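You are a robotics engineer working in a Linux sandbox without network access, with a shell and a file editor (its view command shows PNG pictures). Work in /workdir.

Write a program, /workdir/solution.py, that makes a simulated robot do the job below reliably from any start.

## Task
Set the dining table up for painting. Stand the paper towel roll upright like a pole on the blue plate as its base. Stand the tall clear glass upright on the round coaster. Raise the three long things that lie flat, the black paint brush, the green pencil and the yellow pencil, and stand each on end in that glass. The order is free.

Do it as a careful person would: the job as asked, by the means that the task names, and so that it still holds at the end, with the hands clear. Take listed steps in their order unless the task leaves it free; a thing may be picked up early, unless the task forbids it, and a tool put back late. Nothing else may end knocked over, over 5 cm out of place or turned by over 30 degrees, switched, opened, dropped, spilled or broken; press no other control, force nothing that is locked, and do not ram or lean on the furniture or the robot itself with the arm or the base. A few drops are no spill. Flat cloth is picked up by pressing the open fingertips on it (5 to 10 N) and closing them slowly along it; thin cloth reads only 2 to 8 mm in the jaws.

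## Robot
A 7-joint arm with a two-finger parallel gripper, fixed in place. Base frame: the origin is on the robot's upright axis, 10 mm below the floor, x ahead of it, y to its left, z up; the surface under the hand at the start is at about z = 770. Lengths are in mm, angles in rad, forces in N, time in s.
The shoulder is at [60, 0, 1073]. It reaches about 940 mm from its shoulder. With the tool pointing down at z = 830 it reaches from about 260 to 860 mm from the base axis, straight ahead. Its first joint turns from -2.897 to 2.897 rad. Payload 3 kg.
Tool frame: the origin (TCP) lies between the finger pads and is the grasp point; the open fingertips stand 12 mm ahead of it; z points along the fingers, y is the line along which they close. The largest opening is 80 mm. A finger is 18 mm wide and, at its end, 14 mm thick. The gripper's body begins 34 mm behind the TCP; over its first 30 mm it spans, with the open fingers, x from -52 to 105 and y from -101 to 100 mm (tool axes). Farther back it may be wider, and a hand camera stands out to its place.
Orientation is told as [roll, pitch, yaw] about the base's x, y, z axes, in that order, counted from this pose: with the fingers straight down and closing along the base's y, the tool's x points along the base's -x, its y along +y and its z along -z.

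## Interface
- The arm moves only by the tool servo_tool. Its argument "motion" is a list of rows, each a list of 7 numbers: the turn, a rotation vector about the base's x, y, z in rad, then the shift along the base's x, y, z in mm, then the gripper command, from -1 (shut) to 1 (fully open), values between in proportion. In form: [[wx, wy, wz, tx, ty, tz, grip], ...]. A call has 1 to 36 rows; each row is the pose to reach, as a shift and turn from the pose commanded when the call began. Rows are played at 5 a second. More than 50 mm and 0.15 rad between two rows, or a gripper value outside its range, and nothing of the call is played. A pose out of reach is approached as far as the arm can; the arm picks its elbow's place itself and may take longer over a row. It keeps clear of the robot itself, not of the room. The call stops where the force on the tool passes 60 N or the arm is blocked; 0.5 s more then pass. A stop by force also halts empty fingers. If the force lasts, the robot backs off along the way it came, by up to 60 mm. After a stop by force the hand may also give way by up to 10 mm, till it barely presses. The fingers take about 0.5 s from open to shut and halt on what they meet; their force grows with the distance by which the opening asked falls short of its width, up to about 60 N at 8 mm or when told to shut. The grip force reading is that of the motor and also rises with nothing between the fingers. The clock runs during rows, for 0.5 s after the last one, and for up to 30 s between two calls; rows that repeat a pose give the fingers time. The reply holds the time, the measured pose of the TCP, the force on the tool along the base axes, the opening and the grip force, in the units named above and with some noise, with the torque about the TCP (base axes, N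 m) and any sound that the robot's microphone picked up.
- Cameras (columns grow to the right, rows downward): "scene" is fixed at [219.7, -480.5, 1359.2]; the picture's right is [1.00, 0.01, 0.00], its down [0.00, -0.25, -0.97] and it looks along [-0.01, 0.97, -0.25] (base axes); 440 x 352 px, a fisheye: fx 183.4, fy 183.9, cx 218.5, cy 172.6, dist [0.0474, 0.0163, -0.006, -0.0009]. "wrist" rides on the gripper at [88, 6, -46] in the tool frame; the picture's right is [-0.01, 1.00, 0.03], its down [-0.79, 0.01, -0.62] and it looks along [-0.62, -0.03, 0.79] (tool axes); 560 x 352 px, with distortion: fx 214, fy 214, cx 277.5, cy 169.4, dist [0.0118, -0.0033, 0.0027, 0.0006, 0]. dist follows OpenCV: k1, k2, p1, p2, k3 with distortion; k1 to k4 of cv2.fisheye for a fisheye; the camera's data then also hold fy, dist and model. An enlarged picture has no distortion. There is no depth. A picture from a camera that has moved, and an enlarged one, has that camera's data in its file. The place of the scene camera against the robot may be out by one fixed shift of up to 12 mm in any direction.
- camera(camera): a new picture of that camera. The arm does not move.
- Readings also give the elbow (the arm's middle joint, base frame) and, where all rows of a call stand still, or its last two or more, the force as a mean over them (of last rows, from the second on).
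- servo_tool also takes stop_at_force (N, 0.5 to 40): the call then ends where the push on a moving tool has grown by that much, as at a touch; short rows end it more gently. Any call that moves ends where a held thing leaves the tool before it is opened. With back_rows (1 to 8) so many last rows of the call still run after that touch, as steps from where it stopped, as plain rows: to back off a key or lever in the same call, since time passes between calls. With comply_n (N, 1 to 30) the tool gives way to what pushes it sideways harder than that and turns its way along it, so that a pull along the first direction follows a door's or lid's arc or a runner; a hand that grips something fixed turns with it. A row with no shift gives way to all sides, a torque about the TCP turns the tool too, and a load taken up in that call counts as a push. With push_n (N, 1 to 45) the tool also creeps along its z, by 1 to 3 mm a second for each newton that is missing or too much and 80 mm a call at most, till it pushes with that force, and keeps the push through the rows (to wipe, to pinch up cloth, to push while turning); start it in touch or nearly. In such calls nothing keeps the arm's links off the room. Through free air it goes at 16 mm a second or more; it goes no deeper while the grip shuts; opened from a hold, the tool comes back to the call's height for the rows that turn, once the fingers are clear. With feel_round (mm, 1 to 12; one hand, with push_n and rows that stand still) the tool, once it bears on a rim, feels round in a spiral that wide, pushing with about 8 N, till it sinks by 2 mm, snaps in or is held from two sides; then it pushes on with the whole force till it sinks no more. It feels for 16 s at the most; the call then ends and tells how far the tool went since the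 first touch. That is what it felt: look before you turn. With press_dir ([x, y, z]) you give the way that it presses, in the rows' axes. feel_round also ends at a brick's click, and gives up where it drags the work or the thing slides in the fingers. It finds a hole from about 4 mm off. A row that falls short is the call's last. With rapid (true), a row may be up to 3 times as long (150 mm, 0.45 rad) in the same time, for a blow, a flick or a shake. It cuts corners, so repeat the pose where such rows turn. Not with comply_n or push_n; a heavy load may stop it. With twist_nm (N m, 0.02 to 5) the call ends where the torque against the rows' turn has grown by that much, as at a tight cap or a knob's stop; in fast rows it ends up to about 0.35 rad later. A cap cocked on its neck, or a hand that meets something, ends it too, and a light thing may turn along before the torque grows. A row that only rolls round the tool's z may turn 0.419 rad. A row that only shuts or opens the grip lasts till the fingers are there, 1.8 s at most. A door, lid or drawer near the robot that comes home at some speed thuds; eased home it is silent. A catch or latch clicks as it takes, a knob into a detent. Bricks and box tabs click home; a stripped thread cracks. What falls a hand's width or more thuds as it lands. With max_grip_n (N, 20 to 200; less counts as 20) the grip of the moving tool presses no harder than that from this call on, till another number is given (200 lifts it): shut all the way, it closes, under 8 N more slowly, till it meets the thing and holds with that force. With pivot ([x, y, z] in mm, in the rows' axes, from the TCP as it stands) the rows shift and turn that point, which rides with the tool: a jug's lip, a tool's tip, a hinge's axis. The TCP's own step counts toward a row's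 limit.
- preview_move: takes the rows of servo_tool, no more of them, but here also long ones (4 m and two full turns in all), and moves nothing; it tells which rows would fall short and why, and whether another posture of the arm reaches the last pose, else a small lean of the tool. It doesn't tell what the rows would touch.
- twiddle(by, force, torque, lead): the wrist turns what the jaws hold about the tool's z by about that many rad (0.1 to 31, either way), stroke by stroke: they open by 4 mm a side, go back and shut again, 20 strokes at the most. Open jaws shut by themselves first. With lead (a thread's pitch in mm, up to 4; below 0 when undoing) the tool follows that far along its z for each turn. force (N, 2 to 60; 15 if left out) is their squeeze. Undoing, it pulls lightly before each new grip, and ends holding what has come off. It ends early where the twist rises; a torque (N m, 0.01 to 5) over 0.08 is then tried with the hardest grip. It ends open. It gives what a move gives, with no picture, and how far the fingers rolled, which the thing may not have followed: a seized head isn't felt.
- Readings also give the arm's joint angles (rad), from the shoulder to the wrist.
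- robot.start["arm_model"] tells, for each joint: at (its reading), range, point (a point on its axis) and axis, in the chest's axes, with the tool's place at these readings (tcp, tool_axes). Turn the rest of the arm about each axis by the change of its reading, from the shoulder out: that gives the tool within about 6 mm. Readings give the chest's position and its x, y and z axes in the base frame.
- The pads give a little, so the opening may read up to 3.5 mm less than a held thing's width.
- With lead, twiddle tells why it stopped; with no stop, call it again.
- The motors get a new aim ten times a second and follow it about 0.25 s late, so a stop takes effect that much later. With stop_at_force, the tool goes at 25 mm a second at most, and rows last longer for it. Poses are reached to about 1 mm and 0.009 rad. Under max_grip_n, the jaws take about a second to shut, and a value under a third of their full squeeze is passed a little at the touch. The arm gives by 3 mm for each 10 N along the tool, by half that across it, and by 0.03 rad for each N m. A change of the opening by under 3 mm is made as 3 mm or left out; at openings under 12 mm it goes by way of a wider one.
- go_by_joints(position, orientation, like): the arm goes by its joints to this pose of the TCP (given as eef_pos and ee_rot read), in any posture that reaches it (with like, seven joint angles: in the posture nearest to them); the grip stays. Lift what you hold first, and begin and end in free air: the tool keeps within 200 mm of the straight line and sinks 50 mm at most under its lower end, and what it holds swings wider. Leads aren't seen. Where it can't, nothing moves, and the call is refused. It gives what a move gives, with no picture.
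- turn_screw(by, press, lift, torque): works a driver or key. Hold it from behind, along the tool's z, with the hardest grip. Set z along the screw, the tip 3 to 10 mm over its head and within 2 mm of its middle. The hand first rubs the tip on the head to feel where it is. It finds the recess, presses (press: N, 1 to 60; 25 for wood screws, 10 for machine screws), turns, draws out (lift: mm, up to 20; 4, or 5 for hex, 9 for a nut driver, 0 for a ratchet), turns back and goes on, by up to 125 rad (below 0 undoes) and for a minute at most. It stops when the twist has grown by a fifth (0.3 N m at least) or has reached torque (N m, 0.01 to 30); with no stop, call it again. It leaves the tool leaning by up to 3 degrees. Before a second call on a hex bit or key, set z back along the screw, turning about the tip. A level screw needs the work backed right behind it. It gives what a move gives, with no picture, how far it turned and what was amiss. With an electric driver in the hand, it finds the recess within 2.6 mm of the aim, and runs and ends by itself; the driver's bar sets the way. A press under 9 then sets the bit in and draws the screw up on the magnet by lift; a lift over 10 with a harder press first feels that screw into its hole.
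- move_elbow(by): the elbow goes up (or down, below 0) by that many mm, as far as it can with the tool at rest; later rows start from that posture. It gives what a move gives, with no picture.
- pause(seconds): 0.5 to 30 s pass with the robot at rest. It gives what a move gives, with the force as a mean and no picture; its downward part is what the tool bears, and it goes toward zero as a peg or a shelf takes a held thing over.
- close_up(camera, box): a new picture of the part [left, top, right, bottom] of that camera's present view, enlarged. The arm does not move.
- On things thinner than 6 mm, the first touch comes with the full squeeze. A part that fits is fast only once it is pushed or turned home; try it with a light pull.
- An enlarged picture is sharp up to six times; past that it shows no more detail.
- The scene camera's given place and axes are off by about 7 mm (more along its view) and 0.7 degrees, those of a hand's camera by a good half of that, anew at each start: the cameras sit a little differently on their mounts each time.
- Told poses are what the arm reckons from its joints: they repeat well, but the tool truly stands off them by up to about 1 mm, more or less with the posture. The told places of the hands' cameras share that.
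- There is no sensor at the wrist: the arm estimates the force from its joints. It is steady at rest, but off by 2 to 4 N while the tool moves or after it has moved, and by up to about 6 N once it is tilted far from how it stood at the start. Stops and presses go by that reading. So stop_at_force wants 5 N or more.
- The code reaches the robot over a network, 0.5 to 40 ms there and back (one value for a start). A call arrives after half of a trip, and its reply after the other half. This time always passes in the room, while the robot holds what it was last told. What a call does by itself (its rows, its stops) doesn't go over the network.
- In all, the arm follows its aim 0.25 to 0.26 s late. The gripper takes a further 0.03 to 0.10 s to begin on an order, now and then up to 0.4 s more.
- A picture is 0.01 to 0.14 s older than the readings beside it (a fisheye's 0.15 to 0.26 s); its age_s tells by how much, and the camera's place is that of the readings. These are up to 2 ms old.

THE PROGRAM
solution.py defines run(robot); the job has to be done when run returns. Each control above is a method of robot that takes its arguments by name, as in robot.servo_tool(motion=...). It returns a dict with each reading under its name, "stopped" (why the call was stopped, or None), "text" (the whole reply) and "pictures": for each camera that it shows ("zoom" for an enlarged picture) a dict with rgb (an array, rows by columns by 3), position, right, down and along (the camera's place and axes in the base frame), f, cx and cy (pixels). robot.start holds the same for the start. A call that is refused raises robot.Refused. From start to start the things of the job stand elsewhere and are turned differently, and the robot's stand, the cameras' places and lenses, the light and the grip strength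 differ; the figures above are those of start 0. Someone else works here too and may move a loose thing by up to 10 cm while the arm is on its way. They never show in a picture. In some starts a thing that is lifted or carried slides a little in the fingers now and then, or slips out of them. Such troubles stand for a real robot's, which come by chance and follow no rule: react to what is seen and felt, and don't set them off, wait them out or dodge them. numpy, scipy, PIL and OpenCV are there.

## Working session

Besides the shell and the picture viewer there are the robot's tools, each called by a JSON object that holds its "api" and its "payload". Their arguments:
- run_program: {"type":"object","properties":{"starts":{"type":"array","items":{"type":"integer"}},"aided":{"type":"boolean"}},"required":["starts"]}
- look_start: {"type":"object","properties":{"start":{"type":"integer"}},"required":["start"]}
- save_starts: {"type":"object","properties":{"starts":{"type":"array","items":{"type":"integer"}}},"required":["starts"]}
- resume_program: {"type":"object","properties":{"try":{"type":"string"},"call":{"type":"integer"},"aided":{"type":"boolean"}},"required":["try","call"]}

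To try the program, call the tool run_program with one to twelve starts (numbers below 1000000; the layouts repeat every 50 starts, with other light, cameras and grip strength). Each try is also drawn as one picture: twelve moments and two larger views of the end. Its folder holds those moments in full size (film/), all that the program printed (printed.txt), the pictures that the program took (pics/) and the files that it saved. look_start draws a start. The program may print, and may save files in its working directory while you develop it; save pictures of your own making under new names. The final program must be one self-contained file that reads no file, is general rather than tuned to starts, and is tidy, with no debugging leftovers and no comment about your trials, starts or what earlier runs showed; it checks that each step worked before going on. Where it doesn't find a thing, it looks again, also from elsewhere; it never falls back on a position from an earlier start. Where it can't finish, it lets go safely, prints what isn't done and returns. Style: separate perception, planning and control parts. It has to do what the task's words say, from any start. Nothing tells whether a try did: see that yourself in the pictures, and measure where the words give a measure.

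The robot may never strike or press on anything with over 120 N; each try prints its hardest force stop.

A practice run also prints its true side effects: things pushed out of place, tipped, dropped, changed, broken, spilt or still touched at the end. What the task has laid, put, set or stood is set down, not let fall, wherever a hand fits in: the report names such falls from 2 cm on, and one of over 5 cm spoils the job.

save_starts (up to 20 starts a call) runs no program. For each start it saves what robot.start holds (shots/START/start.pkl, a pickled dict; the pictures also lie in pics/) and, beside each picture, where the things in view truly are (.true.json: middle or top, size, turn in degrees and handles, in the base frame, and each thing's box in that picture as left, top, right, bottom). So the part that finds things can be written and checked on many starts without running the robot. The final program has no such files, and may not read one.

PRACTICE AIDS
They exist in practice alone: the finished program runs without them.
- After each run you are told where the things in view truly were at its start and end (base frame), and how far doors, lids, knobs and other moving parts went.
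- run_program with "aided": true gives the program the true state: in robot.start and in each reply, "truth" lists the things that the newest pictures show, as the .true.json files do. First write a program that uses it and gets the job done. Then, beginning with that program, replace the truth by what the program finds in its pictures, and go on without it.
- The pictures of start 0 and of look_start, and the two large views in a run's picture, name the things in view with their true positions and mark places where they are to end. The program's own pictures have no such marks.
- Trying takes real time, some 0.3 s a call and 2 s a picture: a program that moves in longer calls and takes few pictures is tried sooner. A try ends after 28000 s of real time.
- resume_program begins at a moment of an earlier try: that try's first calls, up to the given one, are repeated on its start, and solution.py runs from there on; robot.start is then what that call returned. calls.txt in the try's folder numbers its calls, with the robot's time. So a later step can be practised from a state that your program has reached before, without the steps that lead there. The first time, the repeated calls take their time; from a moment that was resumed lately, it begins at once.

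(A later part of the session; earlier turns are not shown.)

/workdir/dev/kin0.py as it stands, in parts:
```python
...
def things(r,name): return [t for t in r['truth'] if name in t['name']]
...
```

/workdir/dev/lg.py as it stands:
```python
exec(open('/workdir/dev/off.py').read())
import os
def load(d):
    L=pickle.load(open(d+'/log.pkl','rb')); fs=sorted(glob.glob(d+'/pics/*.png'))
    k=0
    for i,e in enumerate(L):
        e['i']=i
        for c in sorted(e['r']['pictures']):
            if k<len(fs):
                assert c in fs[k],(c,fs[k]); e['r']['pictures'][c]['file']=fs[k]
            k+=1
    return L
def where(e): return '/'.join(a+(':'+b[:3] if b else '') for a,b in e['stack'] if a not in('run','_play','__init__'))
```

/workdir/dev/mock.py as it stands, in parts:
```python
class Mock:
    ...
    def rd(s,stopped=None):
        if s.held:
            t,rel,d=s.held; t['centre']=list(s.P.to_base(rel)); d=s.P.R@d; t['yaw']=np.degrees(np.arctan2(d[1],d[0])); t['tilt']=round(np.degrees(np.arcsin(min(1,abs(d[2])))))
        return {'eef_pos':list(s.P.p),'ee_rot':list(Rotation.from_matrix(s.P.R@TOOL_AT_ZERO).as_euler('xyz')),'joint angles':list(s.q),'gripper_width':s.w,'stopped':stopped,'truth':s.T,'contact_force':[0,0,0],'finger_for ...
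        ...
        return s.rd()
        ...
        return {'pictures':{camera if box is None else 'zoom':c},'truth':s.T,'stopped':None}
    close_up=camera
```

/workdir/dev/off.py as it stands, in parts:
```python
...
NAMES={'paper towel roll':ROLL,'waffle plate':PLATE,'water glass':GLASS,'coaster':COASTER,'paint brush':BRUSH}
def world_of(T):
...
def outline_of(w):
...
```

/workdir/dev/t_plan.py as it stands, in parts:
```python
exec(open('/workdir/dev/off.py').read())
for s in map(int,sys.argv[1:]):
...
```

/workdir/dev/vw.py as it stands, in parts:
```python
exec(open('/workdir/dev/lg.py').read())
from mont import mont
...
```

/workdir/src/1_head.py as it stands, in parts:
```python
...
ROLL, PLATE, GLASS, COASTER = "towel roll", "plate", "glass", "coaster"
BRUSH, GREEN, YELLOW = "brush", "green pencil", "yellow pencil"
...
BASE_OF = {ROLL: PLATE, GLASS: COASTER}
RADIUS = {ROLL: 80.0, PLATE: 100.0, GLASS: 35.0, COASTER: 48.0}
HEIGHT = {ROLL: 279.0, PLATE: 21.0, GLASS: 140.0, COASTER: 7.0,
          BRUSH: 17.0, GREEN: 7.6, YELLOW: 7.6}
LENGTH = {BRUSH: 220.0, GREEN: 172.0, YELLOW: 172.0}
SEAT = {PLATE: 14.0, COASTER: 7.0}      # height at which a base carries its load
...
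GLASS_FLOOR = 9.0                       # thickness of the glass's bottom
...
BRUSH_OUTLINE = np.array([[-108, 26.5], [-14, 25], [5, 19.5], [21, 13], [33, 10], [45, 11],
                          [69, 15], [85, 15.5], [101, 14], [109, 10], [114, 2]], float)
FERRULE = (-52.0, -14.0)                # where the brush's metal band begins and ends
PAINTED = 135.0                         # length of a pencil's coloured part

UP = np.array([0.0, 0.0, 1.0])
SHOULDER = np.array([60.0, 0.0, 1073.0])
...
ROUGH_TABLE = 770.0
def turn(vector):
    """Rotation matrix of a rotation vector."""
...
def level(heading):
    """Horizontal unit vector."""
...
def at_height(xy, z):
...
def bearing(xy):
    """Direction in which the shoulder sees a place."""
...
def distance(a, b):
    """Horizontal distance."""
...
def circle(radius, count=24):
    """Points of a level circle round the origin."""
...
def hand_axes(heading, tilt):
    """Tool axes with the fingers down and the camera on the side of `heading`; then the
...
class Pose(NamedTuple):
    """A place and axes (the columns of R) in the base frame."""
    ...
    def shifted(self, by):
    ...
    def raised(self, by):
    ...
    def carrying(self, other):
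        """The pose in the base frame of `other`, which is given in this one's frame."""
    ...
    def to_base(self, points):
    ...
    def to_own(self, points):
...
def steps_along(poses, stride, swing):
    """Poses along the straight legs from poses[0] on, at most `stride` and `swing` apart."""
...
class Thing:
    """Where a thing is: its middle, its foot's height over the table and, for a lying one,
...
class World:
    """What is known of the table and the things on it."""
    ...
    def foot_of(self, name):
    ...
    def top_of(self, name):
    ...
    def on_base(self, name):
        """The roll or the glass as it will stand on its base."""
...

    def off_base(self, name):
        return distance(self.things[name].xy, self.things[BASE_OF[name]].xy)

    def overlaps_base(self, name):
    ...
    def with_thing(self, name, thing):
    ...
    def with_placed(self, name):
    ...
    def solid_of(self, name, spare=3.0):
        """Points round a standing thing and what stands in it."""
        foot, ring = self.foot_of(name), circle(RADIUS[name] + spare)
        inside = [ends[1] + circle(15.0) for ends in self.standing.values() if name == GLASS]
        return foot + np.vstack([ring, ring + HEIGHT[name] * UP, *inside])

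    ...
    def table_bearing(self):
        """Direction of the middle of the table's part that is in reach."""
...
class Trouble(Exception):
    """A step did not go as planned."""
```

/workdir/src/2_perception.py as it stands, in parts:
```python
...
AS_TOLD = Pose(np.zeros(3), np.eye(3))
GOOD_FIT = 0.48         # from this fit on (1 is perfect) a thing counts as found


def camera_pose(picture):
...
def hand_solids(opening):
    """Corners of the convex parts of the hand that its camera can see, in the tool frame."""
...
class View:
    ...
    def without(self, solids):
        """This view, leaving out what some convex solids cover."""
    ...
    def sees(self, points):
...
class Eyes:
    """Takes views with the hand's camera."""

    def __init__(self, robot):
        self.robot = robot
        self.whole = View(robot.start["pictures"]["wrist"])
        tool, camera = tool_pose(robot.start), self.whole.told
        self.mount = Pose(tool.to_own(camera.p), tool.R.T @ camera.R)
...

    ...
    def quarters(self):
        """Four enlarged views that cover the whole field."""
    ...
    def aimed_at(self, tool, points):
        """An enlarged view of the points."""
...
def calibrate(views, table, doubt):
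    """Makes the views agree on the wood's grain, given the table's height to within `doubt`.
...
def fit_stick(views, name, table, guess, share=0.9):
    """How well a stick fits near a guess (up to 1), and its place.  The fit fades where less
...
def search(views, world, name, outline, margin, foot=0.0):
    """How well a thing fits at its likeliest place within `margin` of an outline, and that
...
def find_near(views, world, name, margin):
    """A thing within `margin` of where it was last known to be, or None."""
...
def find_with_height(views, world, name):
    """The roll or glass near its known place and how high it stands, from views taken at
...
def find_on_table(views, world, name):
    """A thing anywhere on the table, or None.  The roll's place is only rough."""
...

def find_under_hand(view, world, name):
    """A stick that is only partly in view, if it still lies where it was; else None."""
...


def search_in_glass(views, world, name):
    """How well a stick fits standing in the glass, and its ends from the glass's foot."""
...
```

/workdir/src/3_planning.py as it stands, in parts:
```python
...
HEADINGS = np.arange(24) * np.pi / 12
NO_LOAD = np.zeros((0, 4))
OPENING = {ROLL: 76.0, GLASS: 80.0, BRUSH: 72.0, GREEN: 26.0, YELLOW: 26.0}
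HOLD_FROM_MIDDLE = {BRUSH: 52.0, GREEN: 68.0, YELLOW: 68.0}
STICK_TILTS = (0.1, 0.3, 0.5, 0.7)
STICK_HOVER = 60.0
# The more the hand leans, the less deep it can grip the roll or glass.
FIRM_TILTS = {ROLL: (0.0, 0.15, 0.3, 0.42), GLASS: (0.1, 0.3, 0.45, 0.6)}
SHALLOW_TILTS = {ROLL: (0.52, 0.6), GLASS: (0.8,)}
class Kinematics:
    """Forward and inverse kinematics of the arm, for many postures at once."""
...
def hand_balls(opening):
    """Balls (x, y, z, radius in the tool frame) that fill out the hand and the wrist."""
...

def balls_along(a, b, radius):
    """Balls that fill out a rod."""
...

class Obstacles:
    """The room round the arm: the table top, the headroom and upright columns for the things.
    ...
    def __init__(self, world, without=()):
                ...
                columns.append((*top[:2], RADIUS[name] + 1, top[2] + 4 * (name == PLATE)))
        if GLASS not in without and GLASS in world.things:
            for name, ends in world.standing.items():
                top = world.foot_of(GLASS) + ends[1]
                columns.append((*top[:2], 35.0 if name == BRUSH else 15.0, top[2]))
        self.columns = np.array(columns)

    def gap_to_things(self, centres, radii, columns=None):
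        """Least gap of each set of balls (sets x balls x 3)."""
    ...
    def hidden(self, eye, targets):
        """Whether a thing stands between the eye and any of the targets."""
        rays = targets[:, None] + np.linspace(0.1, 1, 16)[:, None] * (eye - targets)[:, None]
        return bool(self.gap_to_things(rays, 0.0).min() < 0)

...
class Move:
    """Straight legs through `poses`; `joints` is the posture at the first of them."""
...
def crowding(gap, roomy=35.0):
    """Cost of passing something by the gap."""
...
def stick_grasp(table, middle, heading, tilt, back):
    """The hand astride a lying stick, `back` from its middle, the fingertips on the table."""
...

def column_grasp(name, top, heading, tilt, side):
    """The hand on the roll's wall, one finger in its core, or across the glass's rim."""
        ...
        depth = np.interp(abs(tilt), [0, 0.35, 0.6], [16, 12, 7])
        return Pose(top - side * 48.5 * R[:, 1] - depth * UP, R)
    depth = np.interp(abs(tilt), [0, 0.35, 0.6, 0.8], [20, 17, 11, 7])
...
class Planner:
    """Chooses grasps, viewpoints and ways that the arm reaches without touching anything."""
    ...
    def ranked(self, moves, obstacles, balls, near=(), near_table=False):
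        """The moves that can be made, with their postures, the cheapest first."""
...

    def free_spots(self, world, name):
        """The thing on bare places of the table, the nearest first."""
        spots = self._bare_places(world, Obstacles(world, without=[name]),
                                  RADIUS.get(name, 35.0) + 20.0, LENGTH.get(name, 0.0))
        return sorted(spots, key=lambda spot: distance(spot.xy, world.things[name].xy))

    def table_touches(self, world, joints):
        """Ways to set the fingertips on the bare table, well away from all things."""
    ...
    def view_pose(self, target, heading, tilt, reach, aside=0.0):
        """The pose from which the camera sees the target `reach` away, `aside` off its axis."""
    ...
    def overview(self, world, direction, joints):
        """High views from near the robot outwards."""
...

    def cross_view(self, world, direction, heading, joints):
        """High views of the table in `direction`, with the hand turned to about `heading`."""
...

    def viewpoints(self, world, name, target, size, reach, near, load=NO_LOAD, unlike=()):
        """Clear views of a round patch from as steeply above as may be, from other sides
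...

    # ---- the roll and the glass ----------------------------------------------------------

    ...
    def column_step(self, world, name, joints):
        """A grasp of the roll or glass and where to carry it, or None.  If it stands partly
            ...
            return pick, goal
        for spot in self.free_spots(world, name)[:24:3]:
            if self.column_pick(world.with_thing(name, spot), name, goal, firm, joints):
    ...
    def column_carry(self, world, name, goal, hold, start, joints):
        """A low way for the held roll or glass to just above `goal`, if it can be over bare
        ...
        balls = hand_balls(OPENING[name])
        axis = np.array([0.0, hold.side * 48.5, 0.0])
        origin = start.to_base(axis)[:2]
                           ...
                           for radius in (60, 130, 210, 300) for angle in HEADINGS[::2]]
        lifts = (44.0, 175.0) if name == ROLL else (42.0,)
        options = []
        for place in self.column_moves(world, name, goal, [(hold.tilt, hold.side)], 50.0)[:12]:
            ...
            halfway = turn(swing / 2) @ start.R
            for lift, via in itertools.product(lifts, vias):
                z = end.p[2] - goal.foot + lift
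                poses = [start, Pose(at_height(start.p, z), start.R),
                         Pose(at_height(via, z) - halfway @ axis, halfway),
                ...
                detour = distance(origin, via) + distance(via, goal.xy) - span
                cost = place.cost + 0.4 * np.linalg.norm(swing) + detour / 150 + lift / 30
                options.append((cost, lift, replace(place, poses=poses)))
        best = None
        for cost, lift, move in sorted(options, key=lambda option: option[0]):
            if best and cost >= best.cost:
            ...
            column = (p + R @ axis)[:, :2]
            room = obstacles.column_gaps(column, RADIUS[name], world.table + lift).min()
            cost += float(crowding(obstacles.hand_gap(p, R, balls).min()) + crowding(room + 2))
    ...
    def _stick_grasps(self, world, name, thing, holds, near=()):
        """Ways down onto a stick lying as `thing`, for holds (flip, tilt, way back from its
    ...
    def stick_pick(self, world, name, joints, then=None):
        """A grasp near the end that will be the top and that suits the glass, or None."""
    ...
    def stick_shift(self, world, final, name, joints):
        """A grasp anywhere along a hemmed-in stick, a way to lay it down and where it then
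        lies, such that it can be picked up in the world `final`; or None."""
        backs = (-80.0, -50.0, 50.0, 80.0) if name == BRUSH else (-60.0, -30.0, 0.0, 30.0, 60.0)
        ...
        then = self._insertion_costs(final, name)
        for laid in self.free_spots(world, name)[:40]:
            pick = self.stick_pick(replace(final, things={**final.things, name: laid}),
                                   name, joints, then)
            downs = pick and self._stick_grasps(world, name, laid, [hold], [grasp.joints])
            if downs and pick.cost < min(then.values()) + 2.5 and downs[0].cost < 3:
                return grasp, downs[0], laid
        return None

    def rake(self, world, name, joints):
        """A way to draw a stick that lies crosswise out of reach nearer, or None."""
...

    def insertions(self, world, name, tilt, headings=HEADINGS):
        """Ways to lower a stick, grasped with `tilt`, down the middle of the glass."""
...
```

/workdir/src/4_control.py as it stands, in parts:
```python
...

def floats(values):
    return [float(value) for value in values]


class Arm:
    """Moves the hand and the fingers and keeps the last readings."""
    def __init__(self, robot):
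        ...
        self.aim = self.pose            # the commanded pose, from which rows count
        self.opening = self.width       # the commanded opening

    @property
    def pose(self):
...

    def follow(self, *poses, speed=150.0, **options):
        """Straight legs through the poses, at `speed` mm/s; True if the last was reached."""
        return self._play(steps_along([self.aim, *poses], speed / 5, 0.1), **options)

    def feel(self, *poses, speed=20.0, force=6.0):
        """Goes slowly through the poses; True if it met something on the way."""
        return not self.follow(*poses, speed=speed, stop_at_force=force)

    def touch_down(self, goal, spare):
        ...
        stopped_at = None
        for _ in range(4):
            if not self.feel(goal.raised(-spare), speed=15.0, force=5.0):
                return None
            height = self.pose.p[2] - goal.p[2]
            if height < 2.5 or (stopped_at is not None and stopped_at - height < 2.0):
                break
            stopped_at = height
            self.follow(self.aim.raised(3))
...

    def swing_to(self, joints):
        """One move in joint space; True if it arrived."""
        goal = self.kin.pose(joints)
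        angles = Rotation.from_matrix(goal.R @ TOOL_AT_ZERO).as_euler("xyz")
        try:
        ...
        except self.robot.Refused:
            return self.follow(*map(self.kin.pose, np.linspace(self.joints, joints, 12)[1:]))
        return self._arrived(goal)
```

```bash
cd /workdir && export OMP_NUM_THREADS=1 OPENBLAS_NUM_THREADS=1 && cp -r src /tmp/src_before && python - <<'E'
def rep(a,b):
    global s
    assert s.count(a)==1,(s.count(a),a); s=s.replace(a,b)
def between(a,b,new):
    global s
    i=s.index(a); j=s.index(b,i) if b else len(s); s=s[:i]+new+s[j:]
p='src/1_head.py'; s=open(p).read()
rep('''PAINTED = 135.0                         # length of a pencil's coloured part
''','''PAINTED = 135.0                         # length of a pencil's coloured part
SPREAD = {BRUSH: 80.0, GREEN: 45.0, YELLOW: 45.0}   # how far each may lean out of the glass
''')
rep('''        inside = [ends[1] + circle(15.0) for ends in self.standing.values() if name == GLASS]
''','''        inside = [circle(SPREAD[stick]) + LENGTH[stick] * UP
                  for stick in self.standing if name == GLASS]
''')
rep('''    def off_base(self, name):''','''    def with_upright(self, name):
        """This world with a stick standing in the middle of the glass."""
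        ends = np.outer([GLASS_FLOOR, GLASS_FLOOR + LENGTH[name]], UP)
        return replace(self, standing={**self.standing, name: ends})

    def off_base(self, name):''')
open(p,'w').write(s)

p='src/2_perception.py'; s=open(p).read()
between('def find_under_hand(','def search_in_glass','''def still_there(view, world, name):
    """Whether a thing under the hand is where it was, as far as the hand lets that be seen."""
    last = world.things[name]
    if name not in STICKS:
        thing = find_near([view], world, name, 40.0)
        return thing is not None and distance(thing.xy, last.xy) < 6.0
    view = view.without(screens(world, name))
    line = np.outer(np.linspace(-0.4, 0.4, 20) * LENGTH[name], level(last.heading))
    if view.sees(world.top_of(name) + line).mean() < 0.35:
        return True
    fit, thing = fit_stick([view], name, world.table, last, 0.45)
    along, across, _ = turn([0, 0, -last.heading]) @ at_height(thing.xy - last.xy, 0)
    return (fit > 0.8 * GOOD_FIT and abs(along) < 25 and abs(across) < 6
            and abs(thing.heading - last.heading) < 0.08)


''')
open(p,'w').write(s)

p='src/3_planning.py'; s=open(p).read()
rep('''        if GLASS not in without and GLASS in world.things:
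            for name, ends in world.standing.items():
                top = world.foot_of(GLASS) + ends[1]
                columns.append((*top[:2], 35.0 if name == BRUSH else 15.0, top[2]))
''','''            if name == GLASS:
                floor = world.foot_of(GLASS)[2] + GLASS_FLOOR
                columns += [(*thing.xy, SPREAD[stick], floor + LENGTH[stick])
                            for stick in world.standing]
''')
rep('''STICK_HOVER = 60.0
''','''STICK_HOVER = 60.0
CARRY_HEIGHT = 43.0     # of the foot of the roll or glass over the table
''')
rep('''        lifts = (44.0, 175.0) if name == ROLL else (42.0,)
''','')
rep('''            for lift, via in itertools.product(lifts, vias):
                z = end.p[2] - goal.foot + lift
''','''            z = end.p[2] - goal.foot + CARRY_HEIGHT
            for via in vias:
''')
rep(''' + detour / 150 + lift / 30
                options.append((cost, lift, replace(place, poses=poses)))''',''' + detour / 150
                options.append((cost, replace(place, poses=poses)))''')
rep('for cost, lift, move in sorted','for cost, move in sorted')
rep('world.table + lift).min()','world.table + CARRY_HEIGHT).min()')
between('    def cross_view(','    def viewpoints(','''    def cross_view(self, world, aside, out, heading, tilt, joints):
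        """High views of the table, `aside` of its middle's direction and about `out` from the
        shoulder, with the hand turned against that direction by about `heading`."""
        direction = world.table_bearing() + aside
        moves = []
        for nearer, off, lean in itertools.product((0, 80), (-0.3, 0, 0.3), (-0.2, 0, 0.2)):
            target = at_height(SHOULDER + (out - nearer) * level(direction), world.table)
            pose = self.view_pose(target, direction + heading + off, tilt + lean, 500)
            moves.append(Move([pose], nearer / 100 + abs(off) + 3 * abs(lean)))
        return self.ranked(moves, Obstacles(world), hand_balls(80), [joints])

''')
between('    def viewpoints(','    # ---- the roll and the glass','''    def viewpoints(self, world, name, near, load, slanted, unlike):
        """Clear views of a thing's top, slanted or from as steeply above as may be, and from
        other sides than the camera places `unlike`."""
        screens = Obstacles(world, without=set(world.things) - {ROLL, GLASS} | {name})
        target = world.top_of(name)
        rim = circle(RADIUS.get(name, 100.0), 12)
        reach = 330.0 if name not in BASE_OF else 260.0 if slanted else 210.0
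        moves = []
        for heading, tilt, aside, farther in itertools.product(
                HEADINGS[::2], (-0.15, 0.0) if slanted else (-0.15, 0.15, 0.45, 0.7),
                (-0.5, 0.5) if len(load) else (0.0,), (1.0, 1.35)):
            pose = self.view_pose(target, heading, tilt, reach * farther, aside)
            eye = pose.to_base(self.mount.p)
            slant = 0.0 if slanted else np.arctan2(distance(eye, target), eye[2] - target[2])
            cost = 2.0 * slant ** 2 + 2.0 * (farther - 1)
            cost += 6.0 * np.sqrt(screens.hidden(eye, target + rim).mean())
            cost += sum(6.0 * max(0.0, 1 - distance(eye, old) / (0.7 * reach)) for old in unlike)
            moves.append(Move([pose], cost))
        balls = np.vstack([hand_balls(80), load]) + [0, 0, 0, 30]
        return self.ranked(moves, Obstacles(world), balls, near)

''')
rep('''        """Whether a thing stands between the eye and any of the targets."""''','''        """For each target, whether a thing stands between it and the eye."""''')
rep('''        return bool(self.gap_to_things(rays, 0.0).min() < 0)''','''        return self.gap_to_things(rays, 0.0) < 0''')
rep('''    def free_spots(self, world, name):
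        """The thing on bare places of the table, the nearest first."""''','''    def free_spots(self, world, name, near):
        """The thing on bare places of the table, the nearest to `near` first."""''')
rep('distance(spot.xy, world.things[name].xy))','distance(spot.xy, near))')
rep('self.free_spots(world, name)[:24:3]','self.free_spots(world, name, world.things[name].xy)[:24:3]')
rep('self.free_spots(world, name)[:40]','self.free_spots(world, name, thing.xy)[:40]')
rep('''            pick = self.stick_pick(replace(final, things={**final.things, name: laid}),
                                   name, joints, then)
''','''            pick = self.stick_pick(final.with_thing(name, laid), name, joints, then)
''')
rep('''        """A grasp anywhere along a hemmed-in stick, a way to lay it down and where it then
        lies, such that it can be picked up in the world `final`; or None."""''','''        """A grasp anywhere along a hemmed-in stick and a way to lay it down where it can be
        picked up in the world `final`; or None."""''')
rep('return grasp, downs[0], laid','return grasp, downs[0]')
rep('''    def rake(self''','''    def ways_down(self, world, name, hold, joints):
        """Ways to lay a held stick on the bare table."""
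        spots = self.free_spots(world, name, self.kin.pose(joints).p)[:20:2]
        moves = [move for spot in spots for move in
                 self._stick_grasps(world, name, spot, [(0.0, hold.tilt, hold.back)], [joints])]
        return sorted(moves, key=lambda move: move.cost)

    def rake(self''')
rep('''def column_grasp(name''','''def held_stick(name, tilt, back):
    """A grasped stick in the tool frame; its own x runs along it, away from the fingers."""
    tool = stick_grasp(0.0, (0.0, 0.0), 0.0, tilt, back)
    return Pose(tool.to_own(HEIGHT[name] / 2 * UP), tool.R.T)


def column_grasp(name''')
rep('''class Obstacles:''','''def stick_balls(name, pose):
    """Balls that fill out a stick with that pose."""
    radius = HEIGHT[name] / 2
    along = np.linspace(-1, 1, 17) * (LENGTH[name] / 2 - radius)
    rows = [0 * along]
    if name == BRUSH:
        rows += [side * (np.interp(along, *BRUSH_OUTLINE.T) - radius) for side in (-1, 1)]
    centres = np.vstack([np.column_stack([along, across, 0 * along]) for across in rows])
    return np.column_stack([pose.to_base(centres), np.full(len(centres), radius)])


class Obstacles:''')
between('def balls_along(','def stick_balls','')
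between('    def insertions(self',None,'''    def insertions(self, world, name, tilt, near=()):
        """Ways to lower a stick, grasped with `tilt`, onto the glass's floor: high over it,
        at its rim, at its floor, and drawn back.  A pencil is stood against the wall, in line
        with the hand, which leaves the middle free for the flat brush."""
        held = held_stick(name, tilt, HOLD_FROM_MIDDLE[name])
        tip = held.to_base([LENGTH[name] / 2, 0, 0])
        if name == BRUSH:
            lines = [(0.0, 0.0, 0.0, 0.0), (0.0, 9.0, 4.0, 0.3), (np.pi, 9.0, 4.0, 0.3)]
        else:
            lines = [(side + off, 15.0, 26.0, 0.5 * abs(off) + 0.4 * (side == 0))
                     for side in (0.0, np.pi) for off in (-0.7, 0.0, 0.7)]
        moves = []
        for heading in HEADINGS:
            options = []
            for side, low, high, cost in lines:
                out = level(heading + side)
                lean = (high - low) / (HEIGHT[GLASS] - GLASS_FLOOR)
                R = turn(lean * np.cross(UP, out)) @ hand_axes(heading, tilt - np.pi / 2)
                end = Pose(world.foot_of(GLASS) + GLASS_FLOOR * UP + low * out - R @ tip, R)
                cost += self._tightness(world, name, end, stick_balls(name, held))
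                options.append(Move([end.raised(205), end.raised(140), end,
                                     end.shifted(-75 * R[:, 2])], cost, heading, tilt))
            moves += sorted(options, key=lambda move: move.cost)[:2]
        return self.ranked(moves, Obstacles(world, without=[GLASS]), hand_balls(OPENING[name]), near)

    def _tightness(self, world, name, end, load):
        """Cost of how near the hand comes to the glass, and the hand and its load to what
        stands in it, on the way straight down to `end`."""
        glass = Obstacles(replace(world, things={GLASS: world.things[GLASS]}, standing={}))
        hand = hand_balls(60 if name == BRUSH else 15)
        cost = crowding(glass.gap_to_things(end.to_base(hand[:, :3]), hand[:, 3]), roomy=12.0)
        for other, ends in world.standing.items():
            columns = np.insert(world.foot_of(GLASS) + np.linspace(*ends, 16), 2,
                                20.0 if other == BRUSH else 4.0, axis=1)
            for balls in (hand, load):
                gap = glass.gap_to_things(end.to_base(balls[:, :3]), balls[:, 3], columns)
                cost += 0.15 * np.clip(6.0 - gap, 0.0, 20.0)
        return float(cost)
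''')
open(p,'w').write(s+'\n\n')

p='src/4_control.py'; s=open(p).read()
rep('''    def __init__(self, robot):
        self.robot = robot
        self.kin = Kinematics(robot.start)
''','''    def __init__(self, robot, planner):
        self.robot = robot
        self.planner = planner
''')
rep('''the commanded opening
''','''the commanded opening
        self.load = NO_LOAD             # balls that fill out a held stick
''')
rep('''    def swing_to(self, joints):
        """One move in joint space; True if it arrived."""
        goal = self.kin.pose(joints)
''','''    def holds_something(self):
        """Whether the shut fingers, once they have come to rest, stand apart."""
        self.reading = self.robot.pause(seconds=1.0)
        return self.opening == 0.0 and self.width > 2.5

    def travel(self, world, moves):
        """Goes through free air to the beginning of the first move to which there is a way,
        and returns that move."""
        balls = np.vstack([hand_balls(self.width), self.load])
        for move in moves[:6]:
            way = self.planner.way(self.joints, move.joints, Obstacles(world), balls)
            if way:
                if not all(map(self._swing_to, way)):
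                    raise Trouble(f"the arm was stopped: {self.reading['stopped']}")
                return move
        raise Trouble("the arm has no free way")

    def _swing_to(self, joints):
        """One move in joint space; True if it arrived."""
        kin = self.planner.kin
        goal = kin.pose(joints)
''')
rep('map(self.kin.pose,','map(kin.pose,')
rep('''    def feel(self''','''    def move(self, *poses, speed=80.0):
        """Straight legs that must not be cut short."""
        if not self.follow(*poses, speed=speed):
            raise Trouble(f"the arm was stopped: {self.reading['stopped']}")

    def feel(self''')
open(p,'w').write(s)
E
cat > src/5_job.py <<'E'
# ======================================================================================
# The job
# ======================================================================================

OVERVIEWS = np.radians([-70, -35, 0, 35, 70])
# Further views of the table, as arguments of Planner.cross_view; the first three cover most.
CROSS_VIEWS = [(-0.35, 640, -np.pi / 2, 0.45), (0.0, 700, 0.0, 0.75), (0.35, 640, np.pi / 2, 0.45),
               (0.6, 780, 0.0, 0.9), (0.0, 420, np.pi, 0.45), (-0.6, 780, 0.0, 0.9),
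               (-0.9, 520, 0.0, 0.6), (0.9, 520, 0.0, 0.6)]
CENTRED = {ROLL: 15.0, GLASS: 10.0}     # how far each may stand off the middle of its base
HELD_WIDTH = {ROLL: (46, 64), GLASS: (65, 74), BRUSH: (45, 56), GREEN: (3, 10), YELLOW: (3, 10)}
TRIES, ROUNDS = 4, 3


class Scout:
    """Carries the camera about and keeps what is known of the table up to date."""

    def __init__(self, arm, eyes, planner, world):
        self.arm, self.eyes, self.planner, self.world = arm, eyes, planner, world

    # ---- taking views --------------------------------------------------------------------

    def _past_hand(self, view):
        solids, load = hand_solids(self.arm.width), self.arm.load
        if len(load):
            corners = np.array(list(itertools.product((-1.5, 1.5), repeat=3)))
            solids.append((load[:, None, :3] + load[:, None, 3:] * corners).reshape(-1, 3))
        return view.without([self.arm.pose.to_base(solid) for solid in solids])

    def wide_views(self):
        return [self._past_hand(view) for view in self.eyes.quarters()]

    def view_of(self, name, spare=35.0):
        """An enlarged view of a thing's known place, from where the camera is."""
        world = self.world
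        points = world.top_of(name) + circle(RADIUS.get(name, 100.0) + spare)
        if name == GLASS:
            points = np.vstack([points, world.solid_of(GLASS, 20.0)])
        return self._past_hand(self.eyes.aimed_at(self.arm.pose, points))

    def look_at(self, name, near=(), slanted=False, unlike=()):
        """Goes where a thing's known place is seen well, and otherwise than in the views
        `unlike`, if it can be with a posture like those in `near`."""
        self.arm.travel(self.world, self.planner.viewpoints(
            self.world, name, [self.arm.joints, *near], self.arm.load, slanted,
            [view.pose.p for view in unlike]))
        return self.view_of(name)

    def _views_from(self, moves):
        try:
            self.arm.travel(self.world, moves)
        except Trouble:
            return []
        return self.wide_views()

    def _cross_views(self, place):
        return self._views_from(self.planner.cross_view(self.world, *place, self.arm.joints))

    # ---- the table -----------------------------------------------------------------------

    def _calibrate(self, views, table, doubt):
        result = calibrate(views, table, doubt)
        if result is None:
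            raise Trouble("the table was not found")
        self.world.table, self.world.outline, self.eyes.correction = result

    def _felt_table(self):
        """The table's height by touch, or None."""
        arm, world = self.arm, self.world
        moves = self.planner.table_touches(world, arm.joints)
        for _ in range(3):
            above, touch = arm.travel(world, moves).poses
            height = arm.touch_down(touch, 18.0)
            arm.move(above)
            if height is not None and height < 12.0:
                return world.table + height - TOUCH_LEAD
            moves = [move for move in moves if distance(move.poses[0].p, above.p) > 100]
        return None

    def survey(self):
        """Finds the table, how the camera truly sits, and the things."""
        world, views = self.world, []
        for direction in OVERVIEWS[::-1 if bearing(self.arm.pose.p) > 0 else 1]:
            views += self._views_from(self.planner.overview(world, direction, self.arm.joints))
        self._calibrate(views, ROUGH_TABLE, 15.0)
        for place in CROSS_VIEWS[:3]:
            views += self._cross_views(place)
        self._calibrate(views, ROUGH_TABLE, 15.0)
        for name in (ROLL, GLASS, PLATE, COASTER, *STICKS):
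            thing = find_on_table(views, world, name)
            if thing:
                world.things[name] = thing
            if not thing or name in BASE_OF:
                attempt(self.locate, name)
        table = self._felt_table()
        if table is not None:
            self._calibrate(views, table, 0.3)

    # ---- finding things ------------------------------------------------------------------

    def _search_table(self, name):
        views = []
        for place in CROSS_VIEWS:
            views += self._cross_views(place)
            thing = views and find_on_table(views, self.world, name)
            if thing:
                return thing
        raise Trouble(f"the {name} was not found")

    def locate(self, name, near=(), slanted=False):
        """Finds a thing's exact place, and returns the view that shows it there."""
        world, misses = self.world, []
        if name not in world.things:
            world.things[name] = self._search_table(name)
        for _ in range(6):
            last = world.things[name]
            view = self.look_at(name, near, slanted, misses)
            thing = find_near([view], world, name, 110.0)
            if thing and distance(thing.xy, last.xy) < 25.0:
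                world.things[name] = thing
                return view
            thing = thing or find_near(self.wide_views(), world, name, 200.0)
            if not thing or distance(thing.xy, last.xy) < 25.0:
                misses.append(view)
            if len(misses) == 3:
                thing, misses = self._search_table(name), []
            world.things[name] = thing or last
        raise Trouble(f"the {name} was not seen clearly")

    def confirm(self, name):
        if not still_there(self.view_of(name), self.world, name):
            raise Trouble(f"the {name} is no longer where it was")

    def has_moved(self, name):
        """Whether a base, over which its load hangs, is clearly seen in another place."""
        last = self.world.things[name]
        fit, thing = search([self.view_of(name, 110.0)], self.world, name, last.xy, 130.0)
        if fit < 1.15 * GOOD_FIT or distance(thing.xy, last.xy) < 9.0:
            return False
        self.world.things[name] = thing
        return True

    # ---- judging the result --------------------------------------------------------------

    def stands_on_base(self, name):
        """Looks at the roll or the glass and at its base."""
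        world, base = self.world, BASE_OF[name]
        self.locate(base, slanted={name, base} <= set(world.things) and world.overlaps_base(name))
        view = self.locate(name)
        centred = world.off_base(name) < CENTRED[name]
        thing = replace(world.things[name], foot=SEAT[base] * world.overlaps_base(name))
        if world.overlaps_base(name) and not centred:
            thing = find_with_height([view, self.look_at(name, unlike=[view])], world, name) or thing
        world.things[name] = thing
        return centred

    def look_into_glass(self):
        """Finds out which of the sticks that have left the table stand in the glass, and how."""
        world, views = self.world, []
        for _ in range(4):
            views.append(self.look_at(GLASS, slanted=True, unlike=views))
            found = {name: search_in_glass(views[-2:], world, name)
                     for name in STICKS if name not in world.things}
            if len(views) > 1 and all(fit > IN_GLASS_FIT for fit, _ in found.values()):
                break
        world.standing = {name: ends for name, (fit, ends) in found.items() if fit > IN_GLASS_FIT}

    def stands_in_glass(self, name):
        if name not in self.world.things:
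            self.look_into_glass()
        return name in self.world.standing


def attempt(step, *arguments):
    """The result of a step, or None after trouble, which is printed."""
    try:
        return step(*arguments)
    except Trouble as trouble:
        print(*arguments, trouble, sep=": ")
        return None


class Job:
    """Moves the things, checks each step and tries again where one went wrong."""

    def __init__(self, robot):
        eyes = Eyes(robot)
        self.world = World(ROUGH_TABLE)
        self.planner = Planner(Kinematics(robot.start), eyes.mount)
        self.arm = Arm(robot, self.planner)
        self.scout = Scout(self.arm, eyes, self.planner, self.world)
        self.hold = None        # the grasp by which a thing has been lifted

    # ---- gripping and letting go ---------------------------------------------------------

    def _approach(self, name, pick):
        self.arm.open_to(OPENING[name])
        self.arm.travel(self.world, [pick])
        self.scout.confirm(name)

    def _check_width(self, least, most):
        if not least < self.arm.width < most:
            raise Trouble(f"the fingers stand {self.arm.width:.0f} mm apart")

    def _release(self, name):
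        """Lets go in two stages, so that the thing settles between the fingers."""
        width = self.arm.width
        for more in (6.0, 14.0):
            self.arm.open_to(min(width + more, OPENING[name]))
        self.hold, self.arm.load = None, NO_LOAD

    def _withdraw(self):
        self.arm.follow(self.arm.aim.raised(STICK_HOVER), speed=60.0)
        self.arm.open_to(80.0)

    def recover(self, name):
        """Sets down what is still held and takes the hand out of the way."""
        arm = self.arm
        if self.hold and name in STICKS and arm.holds_something():
            arm.follow(arm.aim.raised(STICK_HOVER))
            attempt(lambda: self._lay_stick(
                name, self.planner.ways_down(self.world, name, self.hold, arm.joints)))
        if arm.holds_something():
            if self.hold:
                arm.touch_down(arm.aim, arm.aim.p[2] - self.world.table)
            self._release(name)
        self.hold, arm.load = None, NO_LOAD
        self._withdraw()

    # ---- the roll and the glass ----------------------------------------------------------

    def _take_column(self, name, pick):
        self._approach(name, pick)
        met = self.arm.touch_down(pick.poses[-1], 0.0)
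        if met is not None and met > 3.0:
            raise Trouble("the fingers met something on their way down")
        if name == GLASS:
            self.scout.confirm(name)
        self.arm.grip(35.0)
        self._check_width(*HELD_WIDTH[name])
        self.hold = pick

    def _carry_column(self, name, goal):
        """Brings the held roll or glass over `goal`; False if there is no way."""
        arm, world = self.arm, self.world
        carry = self.planner.column_carry(world, name, goal, self.hold, arm.aim, arm.joints)
        if not carry:
            return False
        try:
            arm.move(carry.poses[1], speed=50.0)
            self._check_width(*HELD_WIDTH[name])
            arm.move(*carry.poses[2:], speed=100.0)
            self._check_width(*HELD_WIDTH[name])
        finally:
            world.things[name] = Thing(arm.pose.to_base(column_axis(self.hold.side))[:2])
        return True

    def _set_column(self, name, goal):
        """Lowers the roll or glass and lets go if it bears at the height of `goal`."""
        height = self.arm.touch_down(self.arm.aim.raised(goal.foot - CARRY_HEIGHT), 10.0)
        self._check_width(*HELD_WIDTH[name])
        on_rim = HEIGHT[PLATE] - SEAT[PLATE] - 2.0
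        if height is None or not -4.0 < height < (on_rim if name == ROLL and goal.foot else 14.0):
            print(f"{name}: it does not bear where it should")
            return False
        self._release(name)
        self.world.things[name] = goal
        self._withdraw()
        return True

    def move_column(self, name):
        """Takes the roll or the glass onto its base, or else to a better place."""
        world = self.world
        step = self.planner.column_step(world, name, self.arm.joints)
        if not step or (name == GLASS and world.standing):
            raise Trouble("no grasp brings it onto its base")
        pick, goal = step
        goals = [goal, *self.planner.free_spots(world, name, world.things[name].xy)[:18:3]]
        self._take_column(name, pick)
        while goals:
            goal = goals.pop(0)
            if not self._carry_column(name, goal):
                continue
            if goal.foot and self.scout.has_moved(BASE_OF[name]):
                goals.insert(0, world.on_base(name))
            elif self._set_column(name, goal):
                return
        raise Trouble("no place to set it down")

    # ---- the long things -----------------------------------------------------------------

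    def _fingers_to_table(self, pose):
        height = self.arm.touch_down(pose, 8.0)
        if height is None or height > 4.5:
            raise Trouble("the fingers did not come down on the table")
        self.arm.move(self.arm.aim.raised(0.4))

    def _take_stick(self, name, pick):
        arm, world = self.arm, self.world
        self._approach(name, pick)
        self._fingers_to_table(pick.poses[-1])
        arm.grip(50.0)
        least, most = HELD_WIDTH[name]
        limits = least if pick.back == HOLD_FROM_MIDDLE[name] else 3.0, most
        self._check_width(*limits)
        end_for_end = turn([0, 0, world.things.pop(name).heading - pick.heading])
        held = held_stick(name, pick.tilt, pick.back).carrying(Pose(np.zeros(3), end_for_end))
        self.hold, arm.load = pick, stick_balls(name, held)
        arm.move(pick.poses[0])
        self._check_width(*limits)

    def _lay_stick(self, name, moves):
        self.arm.touch_down(self.arm.travel(self.world, moves).poses[-1], 8.0)
        self._release(name)
        self._withdraw()

    def shift_stick(self, name, final):
        """Lays a hemmed-in stick where it can be picked up in the world `final`, or draws one
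        that is out of reach nearer."""
        arm, world = self.arm, self.world
        shift = self.planner.stick_shift(world, final, name, arm.joints)
        if shift:
            self._take_stick(name, shift[0])
            self._lay_stick(name, shift[1:])
            middle = arm.pose.p + shift[1].back * level(shift[1].heading)
        else:
            rake = self.planner.rake(world, name, arm.joints)
            if not rake:
                raise Trouble("it is out of the hand's reach")
            _, down, drawn = arm.travel(world, [rake]).poses
            self._fingers_to_table(down)
            arm.feel(arm.aim.raised(1.0), arm.aim.shifted(drawn.p - down.p + UP), force=12.0)
            self._withdraw()
            middle = arm.pose.p - 20.0 * level(rake.heading)
        world.things[name] = Thing(middle[:2])
        self.scout.locate(name)

    def make_room(self, name):
        """Moves a stick away from where the roll or the glass would hem it in."""
        def blocked():
            final = self.world.with_placed(ROLL).with_placed(GLASS).with_upright(GREEN)
            return not self.planner.stick_pick(final, name, self.arm.joints) and final

        if name not in self.world.things or blocked():
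            self.scout.locate(name)
            if blocked():
                self.shift_stick(name, blocked())

    def _insert(self, name):
        """Lowers the held stick into the glass and lets go once it stands on its floor."""
        arm, world = self.arm, self.world
        moves = self.planner.insertions(world, name, self.hold.tilt)
        self.scout.locate(GLASS, [move.joints for move in moves[:1]])
        moves = self.planner.insertions(world, name, self.hold.tilt, [arm.joints])
        for _ in range(3):
            move = arm.travel(world, moves)
            above, _, end, away = move.poses
            height = arm.touch_down(end, 10.0)
            self._check_width(*HELD_WIDTH[name])
            if height is not None and height < 17.0:
                arm.move(arm.aim.raised(0.5))
                self._release(name)
                world.standing = world.with_upright(name).standing
                arm.move(arm.aim.shifted(away.p - end.p), speed=60.0)
                self._withdraw()
                return
            print(f"{name}: it did not come down on the glass's floor")
            arm.move(above)
            moves = [other for other in moves if other is not move]
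        raise Trouble("it does not go into the glass")

    def move_stick(self, name):
        """Takes a stick into the glass, or else to a better place."""
        self.scout.locate(name)
        pick = self.planner.stick_pick(self.world, name, self.arm.joints)
        if pick:
            self._take_stick(name, pick)
            self._insert(name)
        else:
            self.shift_stick(name, self.world)

    # ---- the whole -----------------------------------------------------------------------

    def _carefully(self, step, name):
        """Runs a step that touches things; True if it went through."""
        try:
            step(name)
        except Trouble as trouble:
            print(f"{name}: {trouble}")
            attempt(self.recover, name)
            return False
        return True

    def achieve(self, name):
        """Moves a thing till it is seen to stand where it should; True if it does."""
        stands, move = ((self.scout.stands_in_glass, self.move_stick) if name in STICKS
                        else (self.scout.stands_on_base, self.move_column))
        for tries in range(TRIES + 1):
            done = attempt(stands, name)
            if done or done is None or tries == TRIES:
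                return bool(done)
            self._carefully(move, name)

    def undone(self):
        """What does not stand where it should, after a new look at everything."""
        columns = [name for name in BASE_OF if not attempt(self.scout.stands_on_base, name)]
        if self.world.standing:
            attempt(self.scout.look_into_glass)
        return columns + [name for name in STICKS if name not in self.world.standing]

    def work(self):
        """Does the job and returns the things that it could not bring to their places."""
        todo = [ROLL, GLASS, *STICKS]
        attempt(self.scout.survey)
        if self.world.outline is None:
            return todo
        if set(RADIUS) <= set(self.world.things):
            for name in STICKS:
                any(self._carefully(self.make_room, name) for _ in range(TRIES))
        for rounds_left in reversed(range(ROUNDS)):
            for name in todo:
                if name in STICKS and GLASS not in self.world.things:
                    break
                if not self.achieve(name) and name == GLASS and rounds_left:
                    break
            todo = self.undone()
            if not todo:
                break
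        return todo


def run(robot):
    undone = Job(robot).work()
    print("Not in place: " + ", ".join(undone) if undone else "The table is set up for painting.")
E
python - <<'E'
def rep(a,b):
    global s
    assert s.count(a)==1,(s.count(a),a); s=s.replace(a,b)
p='/workdir/src/4_control.py'; s=open(p).read()
rep('''

def floats(''','''
TOUCH_LEAD = 0.6        # a touch is felt this far before the fingertips' told place


def floats(''')
rep('''    def feel(self, *poses, speed=20.0, force=6.0):
        """Goes slowly through the poses; True if it met something on the way."""
        return not self.follow(*poses, speed=speed, stop_at_force=force)
''','''    def feel(self, *poses, force=5.0):
        """Goes slowly through the poses, most slowly to the last; True if it met something."""
        *first, last = self.aim, *poses
        steps = steps_along(first, 5.0, 0.1) + steps_along([first[-1], last], 3.0, 0.1)
        return not self._play(steps, stop_at_force=force)
''')
rep('''        for _ in range(4):
            if not self.feel(goal.raised(-spare), speed=15.0, force=5.0):
                return None
            height = self.pose.p[2] - goal.p[2]
            if height < 2.5 or (stopped_at is not None and stopped_at - height < 2.0):
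                break
''','''        for _ in range(5):
            close = goal.raised(min(15.0, self.aim.p[2] - goal.p[2]))
            if not self.feel(close, goal.raised(-spare)):
                return None
            height = self.pose.p[2] - goal.p[2]
            if height < 2.5 or (stopped_at is not None and stopped_at - height < 2.0):
                break
''')
rep('''    def follow(self, *poses, speed=150.0, **options):''','''    def follow(self, *poses, speed=150.0):''')
rep('''speed / 5, 0.1), **options)''','''speed / 5, 0.1))''')
open(p,'w').write(s)
p='/workdir/src/2_perception.py'; s=open(p).read()
rep('''counts as found
''','''counts as found
IN_GLASS_FIT = 0.35     # the same for a stick that is seen through the glass
''')
open(p,'w').write(s)
E
grep -h "stopped\|left the" runs/013_start*/dbg.txt | sort | uniq -c; python - <<'E'
exec(open('/workdir/dev/lg.py').read())
import collections,re
c=collections.Counter()
for d in glob.glob('/workdir/runs/01[1-4]_*'):
    if not os.path.exists(d+'/log.pkl'): continue
    for e in pickle.load(open(d+'/log.pkl','rb')):
        if e['r'].get('stopped'): c[e['call'],re.sub(r'[\d.]+','N',e['r']['stopped'])]+=1
for k in c: print(c[k],k)
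E
```

```text
      1 brush TROUBLE lift stopped stopped in row 4: the held thing left the tool; the commanded pose is now the measured one
      1 brush met False touch -0.0508176106098972 stopped in row 6: the force on the tool changed by as much as was asked; the commanded pose now lies on the row's line, as far along as the tool got
      1 brush met False touch -0.9944615224173958 stopped in row 6: the force on the tool changed by as much as was asked; the commanded pose now lies on the row's line, as far along as the tool got
      1 brush met False touch 0.21406520146501862 stopped in row 5: the force on the tool changed by as much as was asked; the commanded pose now lies on the row's line, as far along as the tool got
      1 brush met False touch 0.22394315339886361 stopped in row 6: the force on the tool changed by as much as was asked; the commanded pose now lies on the row's line, as far along as the tool got
      1 brush met False touch 0.34759289795943005 stopped in row 6: the force on the tool changed by as much as was asked; the commanded pose now lies on the row's line, as far along as the tool got
      1 brush met False touch 0.8195315459045105 stopped in row 5: the force on the tool changed by as much as was asked; the commanded pose now lies on the row's line, as far along as the tool got
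      1 brush met False touch 2.684420016624358 stopped in row 4: the force on the tool changed by as much as was asked; the commanded pose now lies on the row's line, as far along as the tool got
      1 brush met False touch 5.9038958722245525 stopped in row 3: the force on the tool changed by as much as was asked; the commanded pose now lies on the row's line, as far along as the tool got
      1 brush met True touch 5.156918369803975 stopped in row 3: the force on the tool changed by as much as was asked; the commanded pose now lies on the row's line, as far along as the tool got
      1 green pencil TROUBLE lift stopped stopped in row 4: the held thing left the tool; the commanded pose is now the measured one
      1 green pencil met False touch -0.4530172153796457 stopped in row 5: the force on the tool changed by as much as was asked; the commanded pose now lies on the row's line, as far along as the tool got
      1 green pencil met False touch -0.5290946012432869 stopped in row 5: the force on the tool changed by as much as was asked; the commanded pose now lies on the row's line, as far along as the tool got
      1 green pencil met False touch -0.5868250604376044 stopped in row 6: the force on the tool changed by as much as was asked; the commanded pose now lies on the row's line, as far along as the tool got
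      1 green pencil met False touch -0.6530926707675917 stopped in row 6: the force on the tool changed by as much as was asked; the commanded pose now lies on the row's line, as far along as the tool got
      1 green pencil met False touch -0.7719416981728955 stopped in row 6: the force on the tool changed by as much as was asked; the commanded pose now lies on the row's line, as far along as the tool got
      1 green pencil met False touch -0.8188119894239207 stopped in row 6: the force on the tool changed by as much as was asked; the commanded pose now lies on the row's line, as far along as the tool got
      1 green pencil met False touch -0.8233322761921045 stopped in row 5: the force on the tool changed by as much as was asked; the commanded pose now lies on the row's line, as far along as the tool got
      1 green pencil met False touch -1.0787384510584843 stopped in row 6: the force on the tool changed by as much as was asked; the commanded pose now lies on the row's line, as far along as the tool got
      1 green pencil met False touch 0.3102755067468479 stopped in row 5: the force on the tool changed by as much as was asked; the commanded pose now lies on the row's line, as far along as the tool got
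      1 towel roll TROUBLE carry stopped stopped in row 4: the held thing left the tool; the commanded pose is now the measured one
      1 yellow pencil TROUBLE lift stopped None
      1 yellow pencil TROUBLE lift stopped stopped in row 4: the held thing left the tool; the commanded pose is now the measured one
      1 yellow pencil TROUBLE swing stopped the held thing left the tool; the commanded pose is now the measured one
      1 yellow pencil met False touch -0.16133001865648566 stopped in row 6: the force on the tool changed by as much as was asked; the commanded pose now lies on the row's line, as far along as the tool got
      1 yellow pencil met False touch -0.2213241961020458 stopped in row 5: the force on the tool changed by as much as was asked; the commanded pose now lies on the row's line, as far along as the tool got
      1 yellow pencil met False touch -0.5826691087618201 stopped in row 6: the force on the tool changed by as much as was asked; the commanded pose now lies on the row's line, as far along as the tool got
      1 yellow pencil met False touch 0.049772143533004964 stopped in row 5: the force on the tool changed by as much as was asked; the commanded pose now lies on the row's line, as far along as the tool got
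      1 yellow pencil met False touch 0.30301078058130315 stopped in row 6: the force on the tool changed by as much as was asked; the commanded pose now lies on the row's line, as far along as the tool got
      1 yellow pencil met False touch 0.536887692273126 stopped in row 5: the force on the tool changed by as much as was asked; the commanded pose now lies on the row's line, as far along as the tool got
      1 yellow pencil met False touch 0.5398787226132526 stopped in row 5: the force on the tool changed by as much as was asked; the commanded pose now lies on the row's line, as far along as the tool got
      1 yellow pencil met False touch 0.8999269594708039 stopped in row 5: the force on the tool changed by as much as was asked; the commanded pose now lies on the row's line, as far along as the tool got
      1 yellow pencil met False touch 9.293813581798986 stopped in row 4: the force on the tool changed by as much as was asked; the commanded pose now lies on the row's line, as far along as the tool got
112 ('servo_tool', "stopped in row N: the force on the tool changed by as much as was asked; the commanded pose now lies on the row's line, as far along as the tool got")
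3 ('go_by_joints', 'the held thing left the tool; the commanded pose is now the measured one')
1 ('servo_tool', "stopped in row N: the arm was blocked (arm near the robot's body); the commanded pose is now the measured one")
5 ('servo_tool', 'stopped in row N: the held thing left the tool; the commanded pose is now the measured one')
```

```bash
cd /workdir && export OMP_NUM_THREADS=1 OPENBLAS_NUM_THREADS=1 && python - <<'E'
def rep(a,b):
    global s
    assert s.count(a)==1,(s.count(a),a); s=s.replace(a,b)
p='src/3_planning.py'; s=open(p).read()
rep('''def column_grasp(name''','''def column_axis(side):
    """A point of the held roll's or glass's axis, in the tool frame."""
    return np.array([0.0, side * 48.5, 0.0])


def column_grasp(name''')
rep('top - side * 48.5 * R[:, 1] - depth','top - R @ column_axis(side) - depth')
rep('np.array([0.0, hold.side * 48.5, 0.0])','column_axis(hold.side)')
open(p,'w').write(s)
p='src/5_job.py'; s=open(p).read()
i=s.index('    def has_moved('); j=s.index('    # ---- judging the result')
s=s[:i]+'''    def base_has_moved(self, name):
        """Whether the base of the carried roll or glass is clearly seen in another place."""
        world, base = self.world, BASE_OF[name]
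        last = world.things[base]
        lifted = world.with_thing(name, replace(world.things[name], foot=CARRY_HEIGHT))
        fit, thing = search([self.view_of(base, 110.0)], lifted, base, last.xy, 130.0)
        if fit > 1.15 * GOOD_FIT and distance(thing.xy, last.xy) > 9.0:
            world.things[base] = thing
        return world.things[base] is not last

'''+s[j:]
rep('self.scout.has_moved(BASE_OF[name])','self.scout.base_has_moved(name)')
open(p,'w').write(s)
p='dev/mock.py'; s=open(p).read()
rep('''    close_up=camera''','''    close_up=camera
    def pause(s,seconds): return s.rd()
def patch(m):
    import builtins
    pens=[t for t in m.T if t['name']=='pencil']; T={NAMES[t['name']]:t for t in m.T if t['name'] in NAMES}; T[GREEN],T[YELLOW]=pens
    out=outline_of(world_of(m.T))
    def th(n,foot=0): return Thing(np.array(T[n]['centre'][:2]),np.radians(T[n]['yaw'])+np.pi*(n==BRUSH),foot)
    def search(views,world,name,outline,margin,foot=0.):
        return float(np.ndim(outline)>1 or distance(outline,T[name]['centre'])<margin),th(name,foot)
    def search_in_glass(views,world,name):
        c=T[name]['centre']-world.foot_of(GLASS); d=T[name].get('dir',UP); d=d*np.sign(d[2])
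        return float(T[name]['tilt']>45),c+np.outer([-.5,.5],d)*LENGTH[name]
    globals().update(calibrate=lambda v,t,d:(m.z+(2 if d>1 else 0),out,AS_TOLD),search=search,search_in_glass=search_in_glass,find_on_table=lambda v,w,n:th(n),still_there=lambda v,w,n:distance(w.things[n].xy,T[n]['centre'])<5)
    return T''')
rep("d=s.P.R@d;","d=t['dir']=s.P.R@d;")
open(p,'w').write(s)
E
cat > dev/t_mock.py <<'E'
exec(open('/workdir/dev/off.py').read()); exec(open('/workdir/dev/mock.py').read())
import traceback
for n in map(int,sys.argv[1:]):
    m=Mock(n); T=patch(m); t=time.time()
    try: u=Job(m).work()
    except Exception as e: u=traceback.format_exc(-3)
    print(n,u or '',m.n,'%.0fs'%(time.time()-t),end='; ',flush=True)
E
python dev/t_mock.py 0 1 10 26 29
```

```text
0  133 9s; 1  121 7s; 10  136 9s; 26  133 11s; 29  150 10s; 
```

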